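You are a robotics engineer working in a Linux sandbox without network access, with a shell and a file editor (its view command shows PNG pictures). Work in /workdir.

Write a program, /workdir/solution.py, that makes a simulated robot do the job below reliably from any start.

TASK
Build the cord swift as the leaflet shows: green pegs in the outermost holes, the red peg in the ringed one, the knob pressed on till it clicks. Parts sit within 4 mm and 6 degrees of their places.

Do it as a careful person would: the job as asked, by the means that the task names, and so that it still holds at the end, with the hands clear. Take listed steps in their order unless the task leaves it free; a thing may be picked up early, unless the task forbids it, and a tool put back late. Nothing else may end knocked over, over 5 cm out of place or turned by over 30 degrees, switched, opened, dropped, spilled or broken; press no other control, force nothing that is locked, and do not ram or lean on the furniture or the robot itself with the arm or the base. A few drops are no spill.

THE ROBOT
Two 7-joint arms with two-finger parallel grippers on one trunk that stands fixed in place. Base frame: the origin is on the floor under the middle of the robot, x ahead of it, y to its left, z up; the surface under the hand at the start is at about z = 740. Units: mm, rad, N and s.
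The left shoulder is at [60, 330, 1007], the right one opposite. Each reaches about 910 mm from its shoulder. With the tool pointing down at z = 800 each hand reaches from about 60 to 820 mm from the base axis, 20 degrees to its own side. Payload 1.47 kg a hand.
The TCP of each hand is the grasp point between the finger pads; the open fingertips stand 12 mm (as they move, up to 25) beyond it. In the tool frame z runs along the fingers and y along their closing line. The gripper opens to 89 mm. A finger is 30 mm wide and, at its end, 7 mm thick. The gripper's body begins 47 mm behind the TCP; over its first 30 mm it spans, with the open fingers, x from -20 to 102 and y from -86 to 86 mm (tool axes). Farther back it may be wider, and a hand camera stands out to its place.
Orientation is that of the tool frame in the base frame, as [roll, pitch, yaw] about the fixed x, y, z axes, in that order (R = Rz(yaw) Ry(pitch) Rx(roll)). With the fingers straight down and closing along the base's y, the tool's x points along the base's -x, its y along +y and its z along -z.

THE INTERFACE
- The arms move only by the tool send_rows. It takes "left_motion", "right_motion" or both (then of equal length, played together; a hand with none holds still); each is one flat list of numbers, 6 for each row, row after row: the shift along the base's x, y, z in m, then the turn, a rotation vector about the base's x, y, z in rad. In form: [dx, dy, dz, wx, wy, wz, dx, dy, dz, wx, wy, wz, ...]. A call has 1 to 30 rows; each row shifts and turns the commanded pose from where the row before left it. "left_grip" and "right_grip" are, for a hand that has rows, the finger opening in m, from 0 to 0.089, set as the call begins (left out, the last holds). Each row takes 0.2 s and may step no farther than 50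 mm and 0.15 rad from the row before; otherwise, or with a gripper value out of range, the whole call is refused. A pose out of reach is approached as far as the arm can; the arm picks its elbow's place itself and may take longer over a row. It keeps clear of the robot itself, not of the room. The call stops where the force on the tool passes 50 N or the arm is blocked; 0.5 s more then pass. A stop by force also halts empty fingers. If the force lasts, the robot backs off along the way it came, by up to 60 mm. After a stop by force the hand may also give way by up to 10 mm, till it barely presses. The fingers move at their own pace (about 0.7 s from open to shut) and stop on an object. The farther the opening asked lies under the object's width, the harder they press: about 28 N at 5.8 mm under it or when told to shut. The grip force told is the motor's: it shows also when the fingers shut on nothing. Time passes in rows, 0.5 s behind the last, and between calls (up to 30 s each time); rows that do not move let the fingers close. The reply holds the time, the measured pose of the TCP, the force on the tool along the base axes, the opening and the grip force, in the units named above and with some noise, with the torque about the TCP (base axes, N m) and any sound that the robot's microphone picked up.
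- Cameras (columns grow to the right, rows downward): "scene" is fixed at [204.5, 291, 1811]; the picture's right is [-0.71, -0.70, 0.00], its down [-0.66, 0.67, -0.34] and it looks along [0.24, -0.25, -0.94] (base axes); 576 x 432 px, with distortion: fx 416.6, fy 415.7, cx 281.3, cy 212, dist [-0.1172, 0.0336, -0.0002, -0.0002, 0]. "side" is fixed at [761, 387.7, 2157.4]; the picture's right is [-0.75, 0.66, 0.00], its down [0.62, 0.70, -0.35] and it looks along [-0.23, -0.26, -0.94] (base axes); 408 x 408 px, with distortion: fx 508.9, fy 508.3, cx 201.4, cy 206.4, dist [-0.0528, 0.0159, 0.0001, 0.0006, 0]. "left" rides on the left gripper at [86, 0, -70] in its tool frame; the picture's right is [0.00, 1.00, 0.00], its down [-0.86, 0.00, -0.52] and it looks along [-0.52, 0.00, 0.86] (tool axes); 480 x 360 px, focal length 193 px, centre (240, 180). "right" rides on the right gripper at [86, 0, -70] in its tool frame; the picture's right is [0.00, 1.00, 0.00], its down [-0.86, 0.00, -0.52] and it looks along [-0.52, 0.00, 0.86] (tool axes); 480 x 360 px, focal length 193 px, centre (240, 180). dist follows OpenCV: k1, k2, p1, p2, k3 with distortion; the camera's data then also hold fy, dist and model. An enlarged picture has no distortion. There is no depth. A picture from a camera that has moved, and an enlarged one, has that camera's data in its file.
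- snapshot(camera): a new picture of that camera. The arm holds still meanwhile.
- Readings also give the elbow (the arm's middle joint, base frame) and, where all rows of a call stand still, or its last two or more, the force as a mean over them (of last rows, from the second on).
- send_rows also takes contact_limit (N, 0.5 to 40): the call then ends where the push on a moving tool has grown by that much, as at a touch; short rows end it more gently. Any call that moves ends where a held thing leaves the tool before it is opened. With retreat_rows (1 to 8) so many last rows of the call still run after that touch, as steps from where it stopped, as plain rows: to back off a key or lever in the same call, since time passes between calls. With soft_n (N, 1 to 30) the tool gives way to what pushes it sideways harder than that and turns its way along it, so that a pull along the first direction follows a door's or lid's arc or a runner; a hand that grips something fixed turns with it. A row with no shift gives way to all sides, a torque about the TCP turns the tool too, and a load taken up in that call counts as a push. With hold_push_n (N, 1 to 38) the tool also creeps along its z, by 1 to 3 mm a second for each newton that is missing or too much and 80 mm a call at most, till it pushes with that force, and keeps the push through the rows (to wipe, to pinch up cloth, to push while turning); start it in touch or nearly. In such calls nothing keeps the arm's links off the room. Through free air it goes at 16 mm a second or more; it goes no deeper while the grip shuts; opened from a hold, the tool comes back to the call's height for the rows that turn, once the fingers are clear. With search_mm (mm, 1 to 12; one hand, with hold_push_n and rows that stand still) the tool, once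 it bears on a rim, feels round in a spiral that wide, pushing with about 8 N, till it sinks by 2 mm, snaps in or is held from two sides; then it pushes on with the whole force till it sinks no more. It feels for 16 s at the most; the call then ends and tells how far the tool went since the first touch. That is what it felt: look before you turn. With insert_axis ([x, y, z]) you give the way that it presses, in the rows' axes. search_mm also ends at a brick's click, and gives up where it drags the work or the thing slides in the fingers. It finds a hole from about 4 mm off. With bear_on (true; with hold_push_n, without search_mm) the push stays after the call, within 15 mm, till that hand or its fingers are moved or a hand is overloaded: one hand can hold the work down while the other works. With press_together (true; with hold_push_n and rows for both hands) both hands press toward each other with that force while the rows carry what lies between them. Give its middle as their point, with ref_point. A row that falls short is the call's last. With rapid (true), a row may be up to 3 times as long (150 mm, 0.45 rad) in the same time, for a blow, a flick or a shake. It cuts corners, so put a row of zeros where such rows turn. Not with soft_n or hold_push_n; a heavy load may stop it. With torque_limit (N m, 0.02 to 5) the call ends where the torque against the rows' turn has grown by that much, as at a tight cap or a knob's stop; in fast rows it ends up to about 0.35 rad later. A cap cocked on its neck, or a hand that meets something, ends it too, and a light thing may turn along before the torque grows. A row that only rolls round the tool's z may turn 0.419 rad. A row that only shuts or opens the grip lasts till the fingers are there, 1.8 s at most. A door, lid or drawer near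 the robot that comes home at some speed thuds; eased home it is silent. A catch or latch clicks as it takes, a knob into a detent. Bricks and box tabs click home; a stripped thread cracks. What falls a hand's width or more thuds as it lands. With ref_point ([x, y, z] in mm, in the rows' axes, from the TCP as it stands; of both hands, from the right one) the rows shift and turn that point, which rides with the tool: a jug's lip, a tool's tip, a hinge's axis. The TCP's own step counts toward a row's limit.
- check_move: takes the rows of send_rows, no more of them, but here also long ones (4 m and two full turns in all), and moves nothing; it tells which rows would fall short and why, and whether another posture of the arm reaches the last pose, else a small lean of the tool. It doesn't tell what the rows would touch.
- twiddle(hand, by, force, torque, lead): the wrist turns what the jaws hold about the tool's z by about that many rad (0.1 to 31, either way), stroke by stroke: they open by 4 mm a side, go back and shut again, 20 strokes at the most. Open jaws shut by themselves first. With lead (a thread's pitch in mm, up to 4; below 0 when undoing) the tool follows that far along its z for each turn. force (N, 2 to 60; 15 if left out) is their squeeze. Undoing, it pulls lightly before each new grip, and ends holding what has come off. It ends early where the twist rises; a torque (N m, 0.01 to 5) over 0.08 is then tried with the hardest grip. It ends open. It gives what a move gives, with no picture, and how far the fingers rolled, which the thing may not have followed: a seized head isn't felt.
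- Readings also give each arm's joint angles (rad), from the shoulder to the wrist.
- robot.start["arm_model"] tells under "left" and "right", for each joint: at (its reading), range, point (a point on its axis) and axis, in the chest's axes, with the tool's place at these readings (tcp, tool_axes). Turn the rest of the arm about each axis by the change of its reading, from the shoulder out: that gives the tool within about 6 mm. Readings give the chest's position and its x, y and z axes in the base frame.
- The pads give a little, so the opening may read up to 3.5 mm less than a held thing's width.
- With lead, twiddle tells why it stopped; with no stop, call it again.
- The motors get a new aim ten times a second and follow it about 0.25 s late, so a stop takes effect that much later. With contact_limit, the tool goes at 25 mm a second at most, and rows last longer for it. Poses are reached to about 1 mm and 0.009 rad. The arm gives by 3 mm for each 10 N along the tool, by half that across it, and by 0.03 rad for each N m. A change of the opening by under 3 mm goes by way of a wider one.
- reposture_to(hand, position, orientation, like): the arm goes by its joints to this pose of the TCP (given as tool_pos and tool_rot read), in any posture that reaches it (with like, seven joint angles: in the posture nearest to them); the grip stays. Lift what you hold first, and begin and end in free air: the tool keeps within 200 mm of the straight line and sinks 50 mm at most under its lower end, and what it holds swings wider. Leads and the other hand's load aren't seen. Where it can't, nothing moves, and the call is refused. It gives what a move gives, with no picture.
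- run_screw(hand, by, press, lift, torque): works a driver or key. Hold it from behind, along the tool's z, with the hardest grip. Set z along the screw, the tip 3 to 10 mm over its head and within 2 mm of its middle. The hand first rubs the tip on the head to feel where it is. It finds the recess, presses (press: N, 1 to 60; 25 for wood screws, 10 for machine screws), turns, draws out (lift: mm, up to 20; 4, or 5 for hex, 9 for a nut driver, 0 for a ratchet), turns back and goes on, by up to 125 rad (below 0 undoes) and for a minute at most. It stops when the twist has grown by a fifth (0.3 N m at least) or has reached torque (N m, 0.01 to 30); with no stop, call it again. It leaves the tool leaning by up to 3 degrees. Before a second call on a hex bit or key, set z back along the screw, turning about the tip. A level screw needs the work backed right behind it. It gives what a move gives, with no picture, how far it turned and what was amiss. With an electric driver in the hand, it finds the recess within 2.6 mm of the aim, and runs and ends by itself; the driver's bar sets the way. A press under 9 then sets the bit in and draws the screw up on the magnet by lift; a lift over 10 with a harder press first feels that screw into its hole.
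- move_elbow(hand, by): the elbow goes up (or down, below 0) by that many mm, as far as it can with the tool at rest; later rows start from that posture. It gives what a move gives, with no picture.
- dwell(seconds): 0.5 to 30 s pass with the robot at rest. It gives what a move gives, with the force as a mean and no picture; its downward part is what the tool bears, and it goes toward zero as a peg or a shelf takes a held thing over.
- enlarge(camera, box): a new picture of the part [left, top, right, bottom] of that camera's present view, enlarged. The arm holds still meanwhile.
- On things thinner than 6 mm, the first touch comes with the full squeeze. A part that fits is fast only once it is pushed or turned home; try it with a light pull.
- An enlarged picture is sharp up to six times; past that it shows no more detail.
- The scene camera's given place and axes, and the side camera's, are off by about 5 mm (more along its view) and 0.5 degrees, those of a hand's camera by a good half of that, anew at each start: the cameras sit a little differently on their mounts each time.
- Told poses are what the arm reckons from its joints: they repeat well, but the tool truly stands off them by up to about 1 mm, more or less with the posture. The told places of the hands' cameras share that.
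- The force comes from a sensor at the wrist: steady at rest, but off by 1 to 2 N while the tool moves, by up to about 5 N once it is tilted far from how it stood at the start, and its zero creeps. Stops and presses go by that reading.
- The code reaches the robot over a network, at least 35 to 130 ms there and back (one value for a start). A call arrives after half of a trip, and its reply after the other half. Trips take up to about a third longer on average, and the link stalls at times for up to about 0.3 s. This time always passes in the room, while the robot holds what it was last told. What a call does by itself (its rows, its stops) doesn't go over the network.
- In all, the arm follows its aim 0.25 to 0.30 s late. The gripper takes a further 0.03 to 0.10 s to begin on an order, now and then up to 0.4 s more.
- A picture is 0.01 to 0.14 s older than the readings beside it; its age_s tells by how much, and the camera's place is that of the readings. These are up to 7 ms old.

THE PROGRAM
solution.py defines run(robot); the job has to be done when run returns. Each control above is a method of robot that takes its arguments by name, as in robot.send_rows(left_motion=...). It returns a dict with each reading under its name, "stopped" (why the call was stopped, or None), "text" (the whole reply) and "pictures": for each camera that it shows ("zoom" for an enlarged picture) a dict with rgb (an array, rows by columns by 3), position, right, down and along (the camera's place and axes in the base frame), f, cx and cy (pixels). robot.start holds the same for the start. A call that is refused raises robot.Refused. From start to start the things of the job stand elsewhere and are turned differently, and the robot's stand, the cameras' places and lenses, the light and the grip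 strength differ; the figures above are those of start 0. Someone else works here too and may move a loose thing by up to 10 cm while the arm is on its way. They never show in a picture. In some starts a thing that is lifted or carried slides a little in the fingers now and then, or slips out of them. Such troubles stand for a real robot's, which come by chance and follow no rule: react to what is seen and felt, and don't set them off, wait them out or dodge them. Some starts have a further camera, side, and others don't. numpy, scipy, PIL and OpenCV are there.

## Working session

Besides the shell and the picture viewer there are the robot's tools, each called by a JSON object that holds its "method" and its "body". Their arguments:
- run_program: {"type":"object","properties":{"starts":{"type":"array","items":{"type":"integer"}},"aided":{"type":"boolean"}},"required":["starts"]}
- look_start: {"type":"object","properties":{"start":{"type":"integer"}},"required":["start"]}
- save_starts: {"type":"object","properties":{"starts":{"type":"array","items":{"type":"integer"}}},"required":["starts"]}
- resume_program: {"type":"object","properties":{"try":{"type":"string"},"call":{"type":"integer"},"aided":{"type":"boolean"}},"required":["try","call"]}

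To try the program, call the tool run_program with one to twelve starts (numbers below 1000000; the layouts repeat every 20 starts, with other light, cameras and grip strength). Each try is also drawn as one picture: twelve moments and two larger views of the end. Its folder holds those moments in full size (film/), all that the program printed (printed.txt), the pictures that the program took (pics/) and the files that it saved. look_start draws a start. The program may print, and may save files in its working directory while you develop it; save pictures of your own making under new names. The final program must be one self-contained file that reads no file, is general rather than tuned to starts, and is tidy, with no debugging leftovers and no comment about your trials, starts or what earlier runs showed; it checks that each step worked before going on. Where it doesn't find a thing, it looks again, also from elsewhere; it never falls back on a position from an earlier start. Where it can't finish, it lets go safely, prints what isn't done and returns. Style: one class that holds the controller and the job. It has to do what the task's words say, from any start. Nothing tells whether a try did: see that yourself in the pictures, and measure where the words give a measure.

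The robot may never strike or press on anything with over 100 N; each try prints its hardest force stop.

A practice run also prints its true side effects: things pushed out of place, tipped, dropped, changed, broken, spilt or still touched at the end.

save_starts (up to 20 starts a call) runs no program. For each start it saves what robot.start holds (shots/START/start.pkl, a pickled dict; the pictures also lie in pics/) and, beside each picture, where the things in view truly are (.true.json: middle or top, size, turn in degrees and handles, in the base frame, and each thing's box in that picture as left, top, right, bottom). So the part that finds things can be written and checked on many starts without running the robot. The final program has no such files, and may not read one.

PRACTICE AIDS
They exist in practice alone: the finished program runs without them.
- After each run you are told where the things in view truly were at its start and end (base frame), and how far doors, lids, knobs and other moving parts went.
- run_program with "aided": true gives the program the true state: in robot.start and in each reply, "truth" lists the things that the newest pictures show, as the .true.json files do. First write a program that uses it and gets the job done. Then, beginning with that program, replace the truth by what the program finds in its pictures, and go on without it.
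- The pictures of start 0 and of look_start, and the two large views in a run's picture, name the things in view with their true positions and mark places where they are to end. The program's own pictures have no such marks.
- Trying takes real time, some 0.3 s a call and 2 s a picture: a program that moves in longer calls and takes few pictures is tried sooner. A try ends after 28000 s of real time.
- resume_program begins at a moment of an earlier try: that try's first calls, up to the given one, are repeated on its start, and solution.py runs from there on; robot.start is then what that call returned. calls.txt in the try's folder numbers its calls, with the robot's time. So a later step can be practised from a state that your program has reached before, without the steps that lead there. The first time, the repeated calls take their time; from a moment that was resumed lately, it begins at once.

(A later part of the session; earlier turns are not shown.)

{"method": "run_program", "body": {"starts": [187,25,47,185,126,100,116,109], "aided": true}}

```text
start 187: the program ran to its end; ended at 671 s after 484 calls; force stops 0; side effects: none; picture: runs/023_start187/film.png
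truly, at the start (base frame, mm): pale swift foot middle [613.0, 0.0, 754.0], turned 66.0 degrees; dark swift foot middle [501.0, 221.0, 754.0], turned -1.0 degrees; white spacer middle [486.0, -149.0, 750.0], turned -80.0 degrees; pale swift arm middle [568.0, 335.0, 750.0], turned 170.0 degrees; dark swift arm middle [679.0, -262.0, 750.0], turned 8.0 degrees; long green peg middle [514.0, -367.0, 803.0], turned -115.0 degrees; long green peg middle [558.0, -388.0, 803.0], turned -115.0 degrees; long green peg middle [644.0, -429.0, 803.0], turned -115.0 degrees; long green peg middle [688.0, -450.0, 803.0], turned -115.0 degrees; short red peg middle [601.0, -408.0, 778.0], turned -115.0 degrees; brass collar middle [492.0, 23.0, 745.0], turned 40.0 degrees; steel axle middle [731.0, -470.0, 792.0], turned -115.0 degrees; yellow ball knob middle [406.0, 85.0, 754.0], turned 83.0 degrees; peg block middle [623.0, -419.0, 754.0], turned -25.0 degrees
truly, at the end (base frame, mm): pale swift foot middle [517.0, -110.0, 754.0], turned 60.0 degrees; dark swift foot middle [518.0, -110.0, 754.0], turned -30.0 degrees; white spacer middle [518.0, -110.0, 778.0], turned -32.0 degrees; pale swift arm middle [519.0, -110.0, 798.0], turned -119.0 degrees; dark swift arm middle [520.0, -110.0, 798.0], turned -29.0 degrees; long green peg middle [441.0, -249.0, 849.0], turned -89.0 degrees; long green peg middle [598.0, 29.0, 849.0], turned -93.0 degrees; long green peg middle [659.0, -189.0, 849.0], turned -86.0 degrees; long green peg middle [380.0, -32.0, 849.0], turned -58.0 degrees; short red peg middle [589.0, -150.0, 824.0], turned -93.0 degrees; brass collar middle [520.0, -110.0, 813.0], turned 65.0 degrees; steel axle middle [519.0, -110.0, 787.0], turned -41.0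 degrees; yellow ball knob middle [521.0, -110.0, 833.0], turned 65.0 degrees; peg block middle [623.0, -419.0, 754.0], turned -25.0 degrees
Trouble: the dark foot has slipped (injected)
Trouble: the pale arm has slipped (injected)
The swift is built.

start 25: the program ran to its end; ended at 1019 s after 722 calls; force stops 0; side effects: none; picture: runs/023_start25/film.png
truly, at the start (base frame, mm): pale swift foot middle [502.0, -105.0, 754.0], turned -82.0 degrees; dark swift foot middle [487.0, 215.0, 754.0], turned 5.0 degrees; white spacer middle [654.0, 62.0, 750.0], turned 74.0 degrees; pale swift arm middle [481.0, 316.0, 750.0], turned 171.0 degrees; dark swift arm middle [535.0, -306.0, 750.0], turned -3.0 degrees; long green peg middle [445.0, -407.0, 803.0], turned -82.0 degrees; long green peg middle [492.0, -400.0, 803.0], turned -82.0 degrees; long green peg middle [587.0, -387.0, 803.0], turned -82.0 degrees; long green peg middle [635.0, -381.0, 803.0], turned -82.0 degrees; short red peg middle [540.0, -394.0, 778.0], turned -82.0 degrees; brass collar middle [608.0, -93.0, 745.0], turned 17.0 degrees; steel axle middle [683.0, -374.0, 792.0], turned -82.0 degrees; yellow ball knob middle [414.0, -79.0, 754.0], turned 7.0 degrees
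truly, at the end (base frame, mm): pale swift foot middle [523.0, 13.0, 754.0], turned -15.0 degrees; dark swift foot middle [524.0, 13.0, 754.0], turned -105.0 degrees; white spacer middle [524.0, 13.0, 778.0], turned 32.0 degrees; pale swift arm middle [524.0, 12.0, 798.0], turned -16.0 degrees; dark swift arm middle [524.0, 12.0, 798.0], turned 73.0 degrees; long green peg middle [370.0, 56.0, 849.0], turned -47.0 degrees; long green peg middle [678.0, -33.0, 849.0], turned -49.0 degrees; long green peg middle [569.0, 165.0, 849.0], turned -50.0 degrees; long green peg middle [478.0, -142.0, 849.0], turned -41.0 degrees; short red peg middle [547.0, 89.0, 824.0], turned -70.0 degrees; brass collar middle [524.0, 11.0, 813.0], turned -38.0 degrees; steel axle middle [524.0, 12.0, 787.0], turned -94.0 degrees; yellow ball knob middle [525.0, 11.0, 833.0], turned 1.0 degrees; peg block middle [564.0, -391.0, 754.0], turned 8.0 degrees
Trouble: the dark foot has slipped (injected)
Trouble: the fingers met something over the dark foot
Trouble: the fingers met something over the dark foot
Trouble: there is no free place for the dark foot
Trouble: the pale arm has slipped (injected)
The swift is built.

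start 47: the program ran to its end; ended at 567 s after 426 calls; force stops 0; side effects: none; picture: runs/023_start47/film.png
truly, at the start (base frame, mm): pale swift foot middle [613.0, 0.0, 754.0], turned 66.0 degrees; dark swift foot middle [501.0, 221.0, 754.0], turned -1.0 degrees; white spacer middle [486.0, -149.0, 750.0], turned -80.0 degrees; pale swift arm middle [568.0, 334.0, 750.0], turned 170.0 degrees; dark swift arm middle [679.0, -262.0, 750.0], turned 8.0 degrees; long green peg middle [514.0, -367.0, 803.0], turned -115.0 degrees; long green peg middle [558.0, -388.0, 803.0], turned -115.0 degrees; long green peg middle [644.0, -429.0, 803.0], turned -115.0 degrees; long green peg middle [688.0, -450.0, 803.0], turned -115.0 degrees; short red peg middle [601.0, -408.0, 778.0], turned -115.0 degrees; brass collar middle [492.0, 23.0, 745.0], turned 40.0 degrees; steel axle middle [731.0, -470.0, 792.0], turned -115.0 degrees; yellow ball knob middle [406.0, 85.0, 754.0], turned 83.0 degrees; peg block middle [623.0, -419.0, 754.0], turned -25.0 degrees
truly, at the end (base frame, mm): pale swift foot middle [516.0, -113.0, 754.0], turned 61.0 degrees; dark swift foot middle [516.0, -113.0, 754.0], turned -29.0 degrees; white spacer middle [516.0, -112.0, 778.0], turned 46.0 degrees; pale swift arm middle [516.0, -112.0, 798.0], turned 61.0 degrees; dark swift arm middle [517.0, -112.0, 798.0], turned -29.0 degrees; long green peg middle [439.0, -252.0, 849.0], turned -73.0 degrees; long green peg middle [594.0, 28.0, 849.0], turned -66.0 degrees; long green peg middle [656.0, -190.0, 849.0], turned -81.0 degrees; long green peg middle [377.0, -34.0, 849.0], turned -56.0 degrees; short red peg middle [586.0, -151.0, 824.0], turned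 -85.0 degrees; brass collar middle [517.0, -112.0, 813.0], turned 62.0 degrees; steel axle middle [516.0, -112.0, 787.0], turned -43.0 degrees; yellow ball knob middle [517.0, -112.0, 833.0], turned 65.0 degrees; peg block middle [623.0, -419.0, 754.0], turned -25.0 degrees
Trouble: the spacer has slipped (injected)
The swift is built.

start 185: the program ran to its end; ended at 1288 s after 948 calls; force stops 0; side effects: none; picture: runs/023_start185/film.png
truly, at the start (base frame, mm): pale swift foot middle [502.0, -105.0, 754.0], turned -82.0 degrees; dark swift foot middle [487.0, 215.0, 754.0], turned 5.0 degrees; white spacer middle [654.0, 62.0, 750.0], turned 74.0 degrees; pale swift arm middle [481.0, 316.0, 750.0], turned 171.0 degrees; dark swift arm middle [535.0, -306.0, 750.0], turned -3.0 degrees; long green peg middle [445.0, -407.0, 803.0], turned -82.0 degrees; long green peg middle [492.0, -400.0, 803.0], turned -82.0 degrees; long green peg middle [587.0, -387.0, 803.0], turned -82.0 degrees; long green peg middle [635.0, -381.0, 803.0], turned -82.0 degrees; short red peg middle [540.0, -394.0, 778.0], turned -82.0 degrees; brass collar middle [608.0, -93.0, 745.0], turned 17.0 degrees; steel axle middle [683.0, -374.0, 792.0], turned -82.0 degrees; yellow ball knob middle [414.0, -79.0, 754.0], turned 7.0 degrees; peg block middle [564.0, -391.0, 754.0], turned 8.0 degrees; cord swift leaflet middle [852.0, -112.0, 873.0], turned -89.0 degrees
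truly, at the end (base frame, mm): pale swift foot middle [409.0, 51.0, 754.0], turned -45.0 degrees; dark swift foot middle [408.0, 51.0, 754.0], turned 45.0 degrees; white spacer middle [408.0, 51.0, 778.0], turned 55.0 degrees; pale swift arm middle [407.0, 51.0, 798.0], turned 134.0 degrees; dark swift arm middle [406.0, 51.0, 798.0], turned 44.0 degrees; long green peg middle [445.0, -407.0, 803.0], turned -82.0 degrees; long green peg middle [492.0, -400.0, 803.0], turned -82.0 degrees; long green peg middle [587.0, -387.0, 803.0], turned -82.0 degrees; long green peg middle [635.0, -381.0, 803.0], turned -82.0 degrees; short red peg middle [540.0, -394.0, 778.0], turned -82.0 degrees; brass collar middle [406.0, 51.0, 813.0], turned -64.0 degrees; steel axle middle [407.0, 51.0, 787.0], turned -33.0 degrees; yellow ball knob middle [461.0, 46.0, 754.0], turned -94.0 degrees; peg block middle [564.0, -391.0, 754.0], turned 8.0 degrees
Trouble: the pale foot has slipped (injected)
Trouble: the pale foot has slipped out of the fingers
Trouble: the dark arm has slipped (injected)
Trouble: the collar has slipped (injected)
Trouble: the knob is not where it was
Trouble: there is no free place for the knob
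Trouble: the knob has not stayed where it was put
Trouble: there is no free place for the knob
Trouble: there is no free place for the knob
Trouble: there is no free place for the knob
Trouble: there is no free place for the knob
Trouble: there is no free place for the knob
Trouble: there is no free place for the knob
Trouble: there is no free place for the knob
Trouble: there is no free place for the knob
Trouble: there is no free place for the knob
Not put on: knob, green peg 1, green peg 2, green peg 3, green peg 4, red peg.

start 126: the program ran to its end; ended at 649 s after 465 calls; force stops 0; side effects: none; picture: runs/023_start126/film.png
truly, at the start (base frame, mm): pale swift foot middle [727.0, 173.0, 754.0], turned 65.0 degrees; dark swift foot middle [586.0, 517.0, 754.0], turned -180.0 degrees; white spacer middle [599.0, 163.0, 750.0], turned 85.0 degrees; pale swift arm middle [628.0, 366.0, 750.0], turned 8.0 degrees; dark swift arm middle [669.0, -131.0, 750.0], turned -1.0 degrees; long green peg middle [602.0, -198.0, 803.0], turned -99.0 degrees; long green peg middle [649.0, -206.0, 803.0], turned -99.0 degrees; long green peg middle [744.0, -221.0, 803.0], turned -99.0 degrees; long green peg middle [791.0, -229.0, 803.0], turned -99.0 degrees; short red peg middle [696.0, -213.0, 778.0], turned -99.0 degrees; brass collar middle [590.0, -14.0, 745.0], turned 54.0 degrees; steel axle middle [838.0, -237.0, 792.0], turned -99.0 degrees; yellow ball knob middle [686.0, -19.0, 754.0], turned -158.0 degrees; battery charger middle [787.0, -670.0, 1103.0], turned -90.0 degrees; battery pack middle [800.0, -670.0, 1148.0], turned -90.0 degrees; left unit top drawer middle [753.0, -915.0, 936.0], slid to 0.0 (shut 0.0, open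 420.0)
truly, at the end (base frame, mm): pale swift foot middle [555.0, -2.0, 754.0], turned -45.0 degrees; dark swift foot middle [555.0, -2.0, 754.0], turned -135.0 degrees; white spacer middle [555.0, -2.0, 778.0], turned 139.0 degrees; pale swift arm middle [556.0, -2.0, 798.0], turned -46.0 degrees; dark swift arm middle [556.0, -1.0, 798.0], turned 44.0 degrees; long green peg middle [668.0, -116.0, 849.0], turned -87.0 degrees; long green peg middle [444.0, 113.0, 849.0], turned -95.0 degrees; long green peg middle [671.0, 110.0, 849.0], turned -57.0 degrees; long green peg middle [442.0, -113.0, 849.0], turned -28.0 degrees; short red peg middle [613.0, 54.0, 824.0], turned -94.0 degrees; brass collar middle [556.0, -2.0, 813.0], turned -2.0 degrees; steel axle middle [556.0, -2.0, 787.0], turned -13.0 degrees; yellow ball knob middle [556.0, -1.0, 833.0], turned 143.0 degrees
truly, parts that move: left unit top drawer slides from 0 (shut) to 420 (open) mm: 0 at the start, 0 to 0 on the way, 0 at the end
Trouble: the spacer has slipped (injected)
The swift is built.

start 100: the program ran to its end; ended at 1018 s after 800 calls; force stops 0; side effects: none; picture: runs/023_start100/film.png
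truly, at the start (base frame, mm): pale swift foot middle [485.0, 78.0, 754.0], turned 155.0 degrees; dark swift foot middle [437.0, 223.0, 754.0], turned -11.0 degrees; white spacer middle [296.0, 41.0, 750.0], turned 30.0 degrees; pale swift arm middle [566.0, 397.0, 750.0], turned -33.0 degrees; dark swift arm middle [435.0, -177.0, 750.0], turned 11.0 degrees; long green peg middle [450.0, -278.0, 803.0], turned -95.0 degrees; long green peg middle [498.0, -282.0, 803.0], turned -95.0 degrees; long green peg middle [593.0, -290.0, 803.0], turned -95.0 degrees; long green peg middle [641.0, -294.0, 803.0], turned -95.0 degrees; short red peg middle [545.0, -286.0, 778.0], turned -95.0 degrees; brass collar middle [254.0, -352.0, 745.0], turned -178.0 degrees; steel axle middle [689.0, -298.0, 792.0], turned -95.0 degrees; yellow ball knob middle [387.0, -375.0, 754.0], turned 74.0 degrees; peg block middle [569.0, -288.0, 754.0], turned -5.0 degrees; cord swift leaflet middle [759.0, 49.0, 873.0], turned -89.0 degrees
truly, at the end (base frame, mm): pale swift foot middle [456.0, 47.0, 754.0], turned 135.0 degrees; dark swift foot middle [456.0, 47.0, 754.0], turned 45.0 degrees; white spacer middle [456.0, 46.0, 778.0], turned 11.0 degrees; pale swift arm middle [456.0, 46.0, 798.0], turned -44.0 degrees; dark swift arm middle [456.0, 46.0, 798.0], turned 46.0 degrees; long green peg middle [571.0, -65.0, 849.0], turned -67.0 degrees; long green peg middle [341.0, 157.0, 849.0], turned -5.0 degrees; long green peg middle [567.0, 161.0, 849.0], turned -42.0 degrees; long green peg middle [345.0, -70.0, 849.0], turned -55.0 degrees; short red peg middle [511.0, 103.0, 824.0], turned -73.0 degrees; brass collar middle [456.0, 45.0, 813.0], turned -82.0 degrees; steel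 axle middle [456.0, 46.0, 787.0], turned -54.0 degrees; yellow ball knob middle [457.0, 45.0, 834.0], turned -147.0 degrees; peg block middle [569.0, -288.0, 754.0], turned -5.0 degrees
Trouble: the collar has slipped (injected)
Trouble: there is no free place for the collar
Trouble: there is no free place for the collar
Trouble: the collar is not where it was
Trouble: the fingers did not get hold of the collar
Trouble: there is no free place for the collar
Trouble: the knob has slipped (injected)
The swift is built.

start 116: the program ran to its end; ended at 791 s after 554 calls; force stops 0; side effects: none; picture: runs/023_start116/film.png
truly, at the start (base frame, mm): pale swift foot middle [561.0, -218.0, 754.0], turned 176.0 degrees; dark swift foot middle [578.0, -27.0, 754.0], turned 79.0 degrees; white spacer middle [555.0, 390.0, 750.0], turned 59.0 degrees; pale swift arm middle [553.0, 217.0, 750.0], turned 180.0 degrees; dark swift arm middle [576.0, -323.0, 750.0], turned -5.0 degrees; long green peg middle [518.0, -410.0, 803.0], turned -88.0 degrees; long green peg middle [566.0, -408.0, 803.0], turned -88.0 degrees; long green peg middle [661.0, -405.0, 803.0], turned -88.0 degrees; long green peg middle [709.0, -403.0, 803.0], turned -88.0 degrees; short red peg middle [613.0, -407.0, 778.0], turned -88.0 degrees; brass collar middle [673.0, -48.0, 745.0], turned -178.0 degrees; steel axle middle [757.0, -402.0, 792.0], turned -88.0 degrees; yellow ball knob middle [361.0, -443.0, 754.0], turned 13.0 degrees; peg block middle [637.0, -406.0, 754.0], turned 2.0 degrees
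truly, at the end (base frame, mm): pale swift foot middle [499.0, 10.0, 754.0], turned 75.0 degrees; dark swift foot middle [499.0, 10.0, 754.0], turned 165.0 degrees; white spacer middle [500.0, 10.0, 778.0], turned 3.0 degrees; pale swift arm middle [501.0, 10.0, 798.0], turned 74.0 degrees; dark swift arm middle [501.0, 9.0, 798.0], turned -16.0 degrees; long green peg middle [456.0, -144.0, 849.0], turned -69.0 degrees; long green peg middle [546.0, 163.0, 849.0], turned 65.0 degrees; long green peg middle [655.0, -36.0, 849.0], turned -73.0 degrees; long green peg middle [348.0, 55.0, 849.0], turned -19.0 degrees; short red peg middle [578.0, -13.0, 824.0], turned -139.0 degrees; brass collar middle [502.0, 9.0, 813.0], turned 179.0 degrees; steel axle middle [501.0, 10.0, 787.0], turned -94.0 degrees; yellow ball knob middle [456.0, 91.0, 754.0], turned -9.0 degrees
Trouble: the pale foot has slipped (injected)
Trouble: the spacer has slipped (injected)
Trouble: the knob has slipped (injected)
The swift is built.

start 109: the program ran to its end; ended at 629 s after 434 calls; force stops 0; side effects: none; picture: runs/023_start109/film.png
truly, at the start (base frame, mm): pale swift foot middle [570.0, -126.0, 754.0], turned -162.0 degrees; dark swift foot middle [652.0, 261.0, 754.0], turned -6.0 degrees; white spacer middle [634.0, 48.0, 750.0], turned -66.0 degrees; pale swift arm middle [525.0, 393.0, 750.0], turned -15.0 degrees; dark swift arm middle [580.0, -233.0, 750.0], turned 3.0 degrees; long green peg middle [462.0, -310.0, 803.0], turned -108.0 degrees; long green peg middle [508.0, -325.0, 803.0], turned -108.0 degrees; long green peg middle [599.0, -355.0, 803.0], turned -108.0 degrees; long green peg middle [644.0, -370.0, 803.0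], turned -108.0 degrees; short red peg middle [553.0, -340.0, 778.0], turned -108.0 degrees; brass collar middle [561.0, 89.0, 745.0], turned -77.0 degrees; steel axle middle [690.0, -385.0, 792.0], turned -108.0 degrees; yellow ball knob middle [418.0, 60.0, 754.0], turned 80.0 degrees; peg block middle [576.0, -347.0, 754.0], turned -18.0 degrees
truly, at the end (base frame, mm): pale swift foot middle [517.0, -39.0, 754.0], turned 180.0 degrees; dark swift foot middle [517.0, -39.0, 754.0], turned -90.0 degrees; white spacer middle [517.0, -38.0, 778.0], turned -37.0 degrees; pale swift arm middle [517.0, -37.0, 798.0], turned -2.0 degrees; dark swift arm middle [517.0, -37.0, 798.0], turned 88.0 degrees; long green peg middle [677.0, -42.0, 849.0], turned -63.0 degrees; long green peg middle [357.0, -32.0, 849.0], turned -51.0 degrees; long green peg middle [521.0, 123.0, 849.0], turned -42.0 degrees; long green peg middle [512.0, -197.0, 849.0], turned -108.0 degrees; short red peg middle [519.0, 43.0, 824.0], turned -61.0 degrees; brass collar middle [517.0, -37.0, 813.0], turned -30.0 degrees; steel axle middle [517.0, -38.0, 787.0], turned -61.0 degrees; yellow ball knob middle [517.0, -36.0, 833.0], turned 63.0 degrees; peg block middle [576.0, -347.0, 754.0], turned -18.0 degrees
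Trouble: the collar has slipped (injected)
The swift is built.
```

```bash
cd /workdir && ls && cat mk.sh lg.sh && wc -l part*.py dev.py && ls tries 2>/dev/null | tail -20
```

```text
cal1.py
cal2.py
cal3.py
col.py
dbg.py
dev.py
e1.py
e2.py
e3.py
ed.py
ex.py
fake.py
fix9.pkl
fv.py
g.py
geo.py
ik.py
lay.py
lg.sh
mk.sh
mot.py
off.py
old
part1.py
part2.py
part3.py
part4.py
pics
q1.py
q2.py
q3.py
q4.py
q5.py
runs
shots
sl.py
solution.py
start0
survey_run.py
t1.py
t2.py
t3.py
t4.py
t5.py
t6.py
t7.py
v
ws.py
x1.py
cd /workdir; cat part1.py part2.py part3.py part4.py > g.py; cat g.py dev.py | sed "s/^#INJECT#/$1/" > solution.py
# lg.sh RUN START from-pattern [lines]
awk -v p="$3" 'index($0,p){f=1} f' runs/$1_start$2/log.txt | head -${4:-30} | sed "s/{.contact_limit.: \([0-9.]*\)}/L\1/; s/{.hold_push_n.*}/PUSH/; s/(right hand)://; s/(left hand)://; s/  */ /g; s/\[ /[/g; s/ t=[0-9.]*//; s/ w=/ w/; s/ r=\[[^]]*\] STOP/ STOP/" | cut -c1-${5:-140}
  423 part1.py
  177 part2.py
  135 part3.py
  665 part4.py
   90 dev.py
 1490 total
```

```bash
cd /workdir && cat part1.py
```

```text
"""Builds the cord swift of the leaflet. Units: mm, rad, N. A pose is a 4 x 4 matrix in the base frame."""

from collections import Counter
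from functools import cache, reduce
from itertools import product
from types import SimpleNamespace

import cv2
import numpy as np
from numpy.linalg import inv, norm
from scipy.ndimage import gaussian_filter1d
from scipy.spatial.transform import Rotation

TABLE = 740.0
SIDE = {"left": 1, "right": -1}
SHOULDER = {hand: np.array([60.0, 330.0 * side, 1007.0]) for hand, side in SIDE.items()}
PARK = {hand: np.array([370.0, 315.0 * side, 1110.0]) for hand, side in SIDE.items()}
PARKED_JOINTS = [0.05, -0.55, 0, 2.14, 0, 1.55, 0.05]
CAMERA = np.array([86.0, 0, -70])  # in the tool frame
OPEN = 89.0
HOVER = 60.0  # how high over a grasp the hand looks
ROOM = 28.0  # how far a loose part has to lie from the swift
PATIENCE = 12  # how many moves one step of the leaflet may take
FIXED = 1e-4  # the spread of what a fit is not to change


# ---------------------------------------------------------------- geometry

def wrap(angle):
    return (angle + np.pi) % (2 * np.pi) - np.pi


def frame(shift=(0, 0, 0), turn=(0, 0, 0)):
    """A pose, or a stack of poses, from a shift and a rotation vector."""
    pose = np.tile(np.eye(4), (*np.shape(turn)[:-1], 1, 1))
    pose[..., :3, :3] = Rotation.from_rotvec(turn).as_matrix()
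    pose[..., :3, 3] = shift
    return pose


def upright(x=0, y=0, z=0, yaw=0):
    return frame((x, y, z), (0, 0, yaw))


def raised(pose, by):
    return upright(z=by) @ pose


def apply(pose, points):
    """Points in the frame of a pose, or of each of a stack of poses, as seen from outside."""
    return points @ np.swapaxes(pose[..., :3, :3], -1, -2) + pose[..., None, :3, 3]


def heading(pose):
    return np.arctan2(pose[1, 0], pose[0, 0])


def lean(pose):
    return np.arccos(np.clip(pose[2, 2], -1, 1))


def rotation_between(a, b):
    return Rotation.from_matrix(b[:3, :3] @ a[:3, :3].T).as_rotvec()


def tool_pose(point, yaw=0.0, tilt=0.0):
    """The fingers point down and the camera stands out toward yaw; tilt swings the fingertips that way."""
    return upright(*point, yaw) @ frame(turn=(0, -tilt, 0)) @ np.diag([1.0, -1, -1, 1])


def tool_yaw(pose):
    return np.arctan2(pose[..., 0, 1], -pose[..., 1, 1])


def bearing(hand, pose):
    return np.arctan2(pose[..., 1, 3] - SHOULDER[hand][1], pose[..., 0, 3] - SHOULDER[hand][0])


def box(xs, ys, zs):
    return np.array(list(product(xs, ys, zs)), float)


def box_faces(solid):
    """The planes of the box round a solid, each as its outward normal and offset."""
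    return np.c_[np.vstack([np.eye(3), -np.eye(3)]), np.r_[-solid.max(0), solid.min(0)]]


def box_skin(solid, spacing=13):
    """Points all over the box round a solid."""
    low, high = solid.min(0), solid.max(0)
    points = box(*[np.linspace(a, b, int((b - a) // spacing) + 2) for a, b in zip(low, high)])
    return points[((points == low) | (points == high)).any(1)]


def lathe(*profile, corners=32):
    """The corners of a round solid, from pairs of radius and height."""
    angle = np.arange(corners) * 2 * np.pi / corners
    return np.vstack([np.c_[r * np.cos(angle), r * np.sin(angle), np.full(corners, z)] for r, z in profile])


# ---------------------------------------------------------------- the kit

def shape(solids, colour=None, lines=(), is_round=False):
    """A thing made of convex solids, with its origin in the middle of its underside."""
    corners = np.vstack(solids)
    size = np.ptp(corners, axis=0)
    return SimpleNamespace(solids=solids, colour=colour, lines=lines, is_round=is_round, size=size, corners=corners,
                           middle=upright(z=size[2] / 2), faces=box_faces(corners), skin=box_skin(corners),
                           rim=box_skin(corners * (1, 1, 0 if size[2] < 30 else 1), 30))


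def ring(corners, facing, window=None):
    """The edge of a flat, level patch that faces up (1) or down (-1); it may show only through a window."""
    return SimpleNamespace(corners=corners, facing=facing, window=window)


def hole(x, top, bottom):
    """The rims of a chamfered hole, as seen from either end."""
    lines = []
    for near, far, way in ((top, bottom, 1), (bottom, top, -1)):
        outer, mouth, end = (lathe(rim) + (x, 0, 0) for rim in ((6.6, near), (5.4, near - 1.2 * way),
                                                                 (5.4, far + 1.2 * way)))
        lines += [ring(outer, way), ring(mouth, way), ring(end, way, mouth)]
    return lines


def bar(length, width, height, colour, peg_holes=()):
    """A bar with a half-lap notch, which opens upward in the pale ones."""
    half, gap, sides = length / 2, width / 2 + 0.4, (-width / 2, width / 2)
    ends = (gap, half), (-half, -gap)
    notched, web = (1, (0, height / 2)) if colour == "pale" else (-1, (height / 2, height))
    lines = [ring(box(xs, sides, (height * (way > 0),)), way) for way in (1, -1)
             for xs in (ends if way == notched else [(-half, half)])]
    for x in (0, *peg_holes, *(-x for x in peg_holes)):
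        lines += hole(x, height, 0) if x else hole(0, *web[::-1])
    return shape([*(box(xs, sides, (0, height)) for xs in ends), box((-half, half), sides, web)], colour, lines)


def disc(radius, height, chamfer, colour):
    profile = (radius - chamfer, 0), (radius, chamfer), (radius, height - chamfer), (radius - chamfer, height)
    return shape([lathe(*profile)], colour, hole(0, height, 0), is_round=True)


def peg(length, colour):
    return shape([lathe((3.7, 0), (5, 1.3), (5, 26)), lathe((7, 26), (7, length - 3.5), (4.5, length))], colour,
                 is_round=True)


def ball(radius, centre, colour):
    latitudes = np.linspace(-np.arcsin(centre / radius), np.pi / 2, 14)
    solid = lathe(*zip(radius * np.cos(latitudes), centre + radius * np.sin(latitudes)))
    return shape([solid], colour, [ring(solid[:32], -1), ring(lathe((4.5, 0)), -1)], is_round=True)


def wedge(depth, width, height, colour):
    """A stand whose front slopes up and away."""
    sides = (-width / 2, width / 2)
    form = shape([np.vstack([box((-depth / 2, depth / 2), sides, (0,)), box((depth / 2,), sides, (height,))])], colour)
    form.faces[2] = np.array([-height, 0, depth, -height * depth / 2]) / np.hypot(height, depth)
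    return form


def open_fingers():
    """Pad, plate and rib of both wide-open fingers, in the tool frame."""
    arc = np.linspace(0, np.pi / 2, 5)
    solids = []
    for half, faces, tip, r in ((14, (44.35, 46.3), 10.3, 0.5), (16.4, (46.3, 51.4), 11.4, 3.4),
                                (8.6, (51, 58.2), 1.7, 3.1)):
        profile = [*zip(half - r + r * np.cos(arc), tip - r + r * np.sin(arc)), (half, -28)]
        slab = np.array([(s * x, y, z) for x, z in profile for s in (1, -1) for y in faces])
        solids += [slab, slab * (1, -1, 1)]
    return shape(solids, "black")


GREEN_PEGS = [f"green peg {i}" for i in (1, 2, 3, 4)]
PEGS = [*GREEN_PEGS, "red peg"]
SHAPES = {
    "pale foot": bar(260, 40, 28, "pale"),
    "dark foot": bar(260, 40, 28, "dark"),
    "axle": shape([lathe((3.8, 0), (5, 1.2), (5, 73.8), (3.8, 75)), lathe((3.5, 75), (3.5, 86), (2.5, 87))],
                  "steel", [ring(lathe(rim), 1) for rim in ((5, 73.8), (2.5, 87))], is_round=True),
    "spacer": disc(25, 20, 2, "white"),
    "pale arm": bar(360, 32, 20, "pale", (80, 120, 160)),
    "dark arm": bar(360, 32, 20, "dark", (80, 120, 160)),
    "collar": disc(15, 10, 1.2, "yellow"),
    "knob": ball(16, 11, "yellow"),
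    **{name: peg(110, "green") for name in GREEN_PEGS},
    "red peg": peg(60, "red"),
    "block": shape([box((-144, 144), (-25, 25), (0, 28))], "wood"),
    "leaflet": wedge(193, 420, 265, "white"),
}
RING = shape([lathe((14, 0), (14, 1))], "red")
# The leaflet's steps: what a part goes on, its place there, how far it slides in, and how high over its underside
# the fingertips end when they hold it.
STEPS = {
    name: SimpleNamespace(support=support, place=place, lead=lead, fingers=fingers)
    for name, support, place, lead, fingers in (
        ("pale foot", "site", upright(), 0, 4),
        ("dark foot", "pale foot", upright(yaw=np.pi / 2), 28, 4),
        ("axle", "dark foot", upright(z=3), 25, 47),
        ("spacer", "dark foot", upright(z=28), 63, 3),
        ("pale arm", "dark foot", upright(z=48, yaw=-np.pi / 2), 43, 3),
        ("dark arm", "pale arm", upright(yaw=np.pi / 2), 43, 3),
        ("collar", "dark arm", upright(z=20), 23, 1.5),
        ("knob", "dark arm", upright(z=32), 11, 2),
        (GREEN_PEGS[0], "pale arm", upright(160, 0, 6), 14, 80),
        (GREEN_PEGS[1], "pale arm", upright(-160, 0, 6), 14, 80),
        (GREEN_PEGS[2], "dark arm", upright(160, 0, 6), 14, 80),
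        (GREEN_PEGS[3], "dark arm", upright(-160, 0, 6), 14, 80),
        ("red peg", "dark arm", upright(80, 0, 6), 14, 33),
    )
}
# Where along the block its pegs stand.
IN_BLOCK = dict(zip([*GREEN_PEGS[:2], "red peg", *GREEN_PEGS[2:], "axle"], range(-120, 121, 48)))
# Colours against the table's: ranges of log(red / blue), log(red / green) and log(brightness).
COLOURS = {
    "table": ((-0.3, 0.1), (-0.06, 0.06), (-0.9, 0.35)),
    "pale": ((0.52, 1.0), (0.2, 0.42), (0.15, 2)),
    "dark": ((0.45, 1.0), (0.3, 0.55), (-0.8, 0.05)),
    "wood": ((0.55, 1.1), (0.25, 0.5), (-0.3, 2)),
    "white": ((0.15, 0.48), (0.07, 0.25), (0.35, 2)),
    "steel": ((0.15, 0.6), (0.07, 0.28), (0.05, 2)),
    "yellow": ((1.0, 3), (0.15, 0.5), (-0.6, 2)),
    "green": ((0.1, 0.7), (-0.6, -0.07), (-1, 1)),
    "red": ((0.7, 3), (0.62, 3), (-1, 1)),
}
# How red, green and blue change outward over the edge of a colour that stands out from all others.
CONTRAST = {"black": (0.13, 0.13, 0.13), "green": (0.4, -0.8, 0.4), "red": (-0.7, 0.5, 0.2),
            "yellow": (-0.3, -0.3, 0.6)}


def finger_tip(width):
    """How far the fingertips stand beyond the TCP at an opening."""
    return np.sqrt(55**2 - (width / 2 - 9) ** 2) - 30


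def gripper_solids(width):
    """Boxes round the fingers, their links and the gripper's body, in the tool frame."""
    half, tip = width / 2, finger_tip(width)
    side = [box((-17, 17), (half - 0.5, half + 7.5), (tip - 42, tip - 2.5)),
            box((-14, 14), (half - 0.5, half + 7.5), (tip - 3, tip + 0.3)),
            box((-10, 10), (half, half + 15), (tip - 60, tip - 8)),
            box((-10, 10), (half - 8, half + 34), (tip - 75, tip - 42)),
            box((-8, 8), (half, half + 53), (tip - 90, tip - 60))]
    return side + [b * (1, -1, 1) for b in side] + [box((-27, 27), (-52, 52), (-110, -47))]


# ---------------------------------------------------------------- fitting outlines to pictures

def project(view, points):
    seen = apply(inv(view.pose), points)
    depth = np.maximum(seen[..., 2], 1.0)
    return view.centre + view.focal * seen[..., :2] / depth[..., None], depth


def hull(view, solid, pose):
    """The corners of a solid that make up its outline, and their places in the picture."""
    pixels = project(view, apply(pose, solid))[0]
    order = cv2.convexHull(pixels.astype(np.float32), returnPoints=False).ravel()
    return solid[order], pixels[order]


def within(polygon, pixels):
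    normal = (np.roll(polygon, -1, axis=0) - polygon)[:, ::-1] * (1, -1)
    return (pixels @ normal.T - (polygon * normal).sum(1)).max(1) < 0


def hidden(view, points, covers):
    """Which points lie in or behind the boxes round the covers, a list of poses with their solids."""
    found = np.zeros(len(points), bool)
    for pose, solids in covers:
        start, eye = apply(inv(pose), points), apply(inv(pose), view.pose[None, :3, 3])
        ray = eye - start + 1e-6
        for solid in solids:
            a, b = (solid.min(0) - start) / ray, (solid.max(0) - start) / ray
            enter, leave = np.minimum(a, b).max(1), np.maximum(a, b).min(1)
            found |= (leave > np.maximum(enter, 2.5 / norm(ray, axis=1))) & (enter < 1)
    return found


def trace(view, solid, pose, spacing):
    """Points along the outline of a convex solid, their places in the picture and their outward normals there."""
    corners, pixels = hull(view, solid, pose)
    edge = np.roll(pixels, -1, axis=0) - pixels
    length = norm(edge, axis=1) + 1e-9
    ends = np.cumsum(length)
    at = np.linspace(0, ends[-1], int(np.clip(ends[-1] / spacing, 12, 1500)), endpoint=False)
    i = np.searchsorted(ends, at, side="right")
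    rest = ((ends[i] - at) / length[i])[:, None]
    points = apply(pose, corners[i] * rest + np.roll(corners, -1, axis=0)[i] * (1 - rest))
    return points, project(view, points)[0], edge[i, ::-1] * (1, -1) / length[i, None]


def outline(view, form, pose, covers):
    """Visible points of a shape's outline and hole rims, their outward normals in the picture, and which are rims."""
    polygons = [hull(view, solid, pose)[1] for solid in form.solids]
    found = []
    for solid in form.solids:
        points, pixels, normals = trace(view, solid, pose, 5)
        keep = ~np.any([within(polygon, pixels + 1.5 * normals) for polygon in polygons], axis=0)
        found.append(np.c_[points, pixels, normals, np.zeros(len(keep))][keep])
    eye = (inv(pose) @ view.pose)[:3, 3]
    for edge in form.lines:
        if (eye[2] - edge.corners[0, 2]) * edge.facing > 0.3 * norm(eye - edge.corners, axis=1).min():
            points, pixels, normals = trace(view, edge.corners, pose, 5)
            keep = ~hidden(view, points + 1.5 * edge.facing * pose[:3, 2], [(pose, form.solids)])
            if edge.window is not None:
                keep = within(hull(view, edge.window, pose)[1], pixels + 2 * normals)
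            found.append(np.c_[points, pixels, normals, np.ones(len(keep))][keep])
    points, pixels, normals, on_rim = np.split(np.vstack(found), (3, 5, 7), axis=1)
    keep = ((pixels > 4) & (pixels < np.array(view.rgb.shape[1::-1]) - 5)).all(1)
    keep[keep] = ~hidden(view, points[keep], covers + view.covers)
    return points[keep], normals[keep], on_rim[keep, 0] > 0


def edge_strength(slope, mean, kind):
    """From 0 to 1, how much of an edge of that kind there is where the colour has this slope and this mean."""
    change = slope / (mean + 6)
    if kind in CONTRAST:
        strength = np.maximum(change @ np.float32(CONTRAST[kind]), 0)
    else:
        r, g, b = np.moveaxis(change, -1, 0)
        strength = np.hypot(np.hypot(r - b, r - g) / 2, (r + g + b) * (0.1 if kind == "steel" else 0.027))
    return strength / (strength + 0.08)


def edge_maps(rgb, kind, blur):
    """The blurred edge strength at every pixel, for each of 16 directions."""
    image, mean = (cv2.GaussianBlur(rgb, (0, 0), sigma) for sigma in (0.8, 3))
    across, down = cv2.Sobel(image, -1, 1, 0) / 4, cv2.Sobel(image, -1, 0, 1) / 4
    return np.array([cv2.GaussianBlur(edge_strength(across * cos + down * sin, mean, kind), (0, 0), blur)
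                     for cos, sin, _ in np.float32(lathe((1, 0), corners=16))])


def sight(view, form, pose, basis, covers):
    """A shape's outline in a view, and how many pixels each point moves as the shape moves in the basis."""
    points, normal, rim = outline(view, form, pose, covers)
    pixels, depth = project(view, points)
    pull = np.dstack([np.broadcast_to(np.eye(2) * view.focal, (len(points), 2, 2)), view.centre - pixels])
    pull = pull / depth[:, None, None] @ view.pose[:3, :3].T @ basis[:3, :3]
    flow = np.dstack([pull, np.cross(apply(inv(basis), points)[:, None], pull)])
    kind = form.colour if form.colour in (*CONTRAST, "steel") else "any"
    return SimpleNamespace(view=view, pixels=pixels, normal=normal, rim=rim, flow=flow, scale=view.focal / depth,
                           outward=np.einsum("ni,nij->nj", normal, flow), kinds=((kind, ~rim), ("steel", rim)))


def outline_scores(seen, moves, blur):
    """For each of the moves, how much edge lies under the outline."""
    score = np.zeros(len(moves))
    stride = 1 + len(seen.pixels) // 200
    for kind, which in seen.kinds:
        i = np.flatnonzero(which)[::stride]
        if len(i):
            way = np.rint(np.arctan2(seen.normal[i, 1], seen.normal[i, 0]) * 8 / np.pi).astype(int) % 16
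            u, v = (np.rint(seen.pixels[i, k] + moves @ seen.flow[i, k].T).astype(np.int32).clip(0, size - 1)
                    for k, size in enumerate(seen.view.rgb.shape[1::-1]))
            left, top = max(u.min() - 12, 0), max(v.min() - 12, 0)
            maps = edge_maps(seen.view.rgb[top:v.max() + 13, left:u.max() + 13], kind, blur)
            score += maps[way, v - top, u - left].sum(1) * stride
    return score


def nearest_edges(seen, window):
    """For each outline point, how far out along its normal the picture's edge lies, and how strong that is."""
    offsets = np.arange(-window - 4, window + 4.1, 0.5)
    line = seen.pixels[:, None] + offsets[:, None] * seen.normal[:, None]
    tangent = seen.normal[:, None, ::-1] * (1, -1)
    rgb = np.mean([cv2.remap(seen.view.rgb, (line + k * tangent).astype(np.float32), None, cv2.INTER_LINEAR,
                             borderMode=cv2.BORDER_REPLICATE) for k in (-1.3, 0, 1.3)], axis=0)
    slope, mean = 4 * gaussian_filter1d(rgb, 1.6, axis=1, order=1), gaussian_filter1d(rgb, 6, axis=1)
    s = np.zeros(rgb.shape[:2])
    for kind, which in seen.kinds:
        s[which] = edge_strength(slope[which], mean[which], kind)
    peak = (s >= np.roll(s, 1, 1)) & (s >= np.roll(s, -1, 1)) & (s > 0.17) & (np.abs(offsets) <= window)
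    k = np.argmax(peak * s * (1 - 0.3 * (offsets / window) ** 2), axis=1)
    rows = np.arange(len(k))
    before, at, after = s[rows, k - 1], s[rows, k], s[rows, k + 1]
    found = peak[rows, k]
    return (offsets[k] + 0.25 * (after - before) / np.maximum(2 * at - before - after, 1e-6)) * found, at * found


def fit_outline(form, pose, basis, sigma, views, covers):
    """Moves a pose till the shape's outline lies on the pictures' edges; sigma is how far it may be off, as a shift
    and a turn in the basis. Returns the pose and the share of the visible outline that found an edge."""
    sigma = np.asarray(sigma, float)
    move = np.zeros(6)

    def moved():
        return basis @ frame(move[:3], move[3:]) @ inv(basis) @ pose

    def sights():
        found = [sight(view, form, moved(), basis @ frame(move[:3]), covers) for view in views]
        return [seen for seen in found if len(seen.pixels) >= 8]

    span, step = 2.5 * sigma, np.inf
    while step > 2:
        if not (seen := sights()):
            return pose, 0.0
        gain = np.max([np.percentile(np.abs(s.outward), 85, axis=0) for s in seen], axis=0) + 1e-6
        step = 1.5
        while np.prod(2 * np.rint(span * gain / step) + 1) > 8000:
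            step *= 1.15
        axes = [np.arange(-n, n + 1) * step / g for n, g in zip(np.rint(span * gain / step), gain)]
        grid = np.stack(np.meshgrid(*axes), -1).reshape(-1, 6)
        score = sum(outline_scores(s, grid, 0.5 * step) for s in seen)
        move += grid[np.argmax(score * (1 - 0.008 * (((move + grid) / sigma) ** 2).sum(1)))]
        span = np.minimum(0.7 * span, 1.5 * step / gain)
    # Two further unknowns take up how far blur and chamfers shift all outer edges and all rims.
    prior = np.r_[sigma, 0.3, 0.3] ** -2
    for window in (4.0, 3.0, 3.0, 2.5, 2.5):
        if not (seen := sights()):
            return pose, 0.0
        shift, strength = map(np.concatenate, zip(*[nearest_edges(s, window) for s in seen]))
        slopes = np.vstack([np.c_[s.outward, ~s.rim, s.rim] for s in seen])
        noise = np.concatenate([0.4 + 0.08 * s.scale for s in seen])
        change = np.zeros(8)
        for _ in range(4):
            miss = (shift - slopes @ change) / noise
            weight = strength / (1 + miss**2 / window) ** 2 / noise**2 * min(1, 120 / len(miss))
            change = np.linalg.solve(slopes.T @ (slopes * weight[:, None]) + np.diag(prior),
                                     slopes.T @ (weight * shift) - prior * np.r_[move, 0, 0])
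        move += change[:6]
    return moved(), float(np.mean((strength > 0) & (np.abs(miss) < 2)))
```

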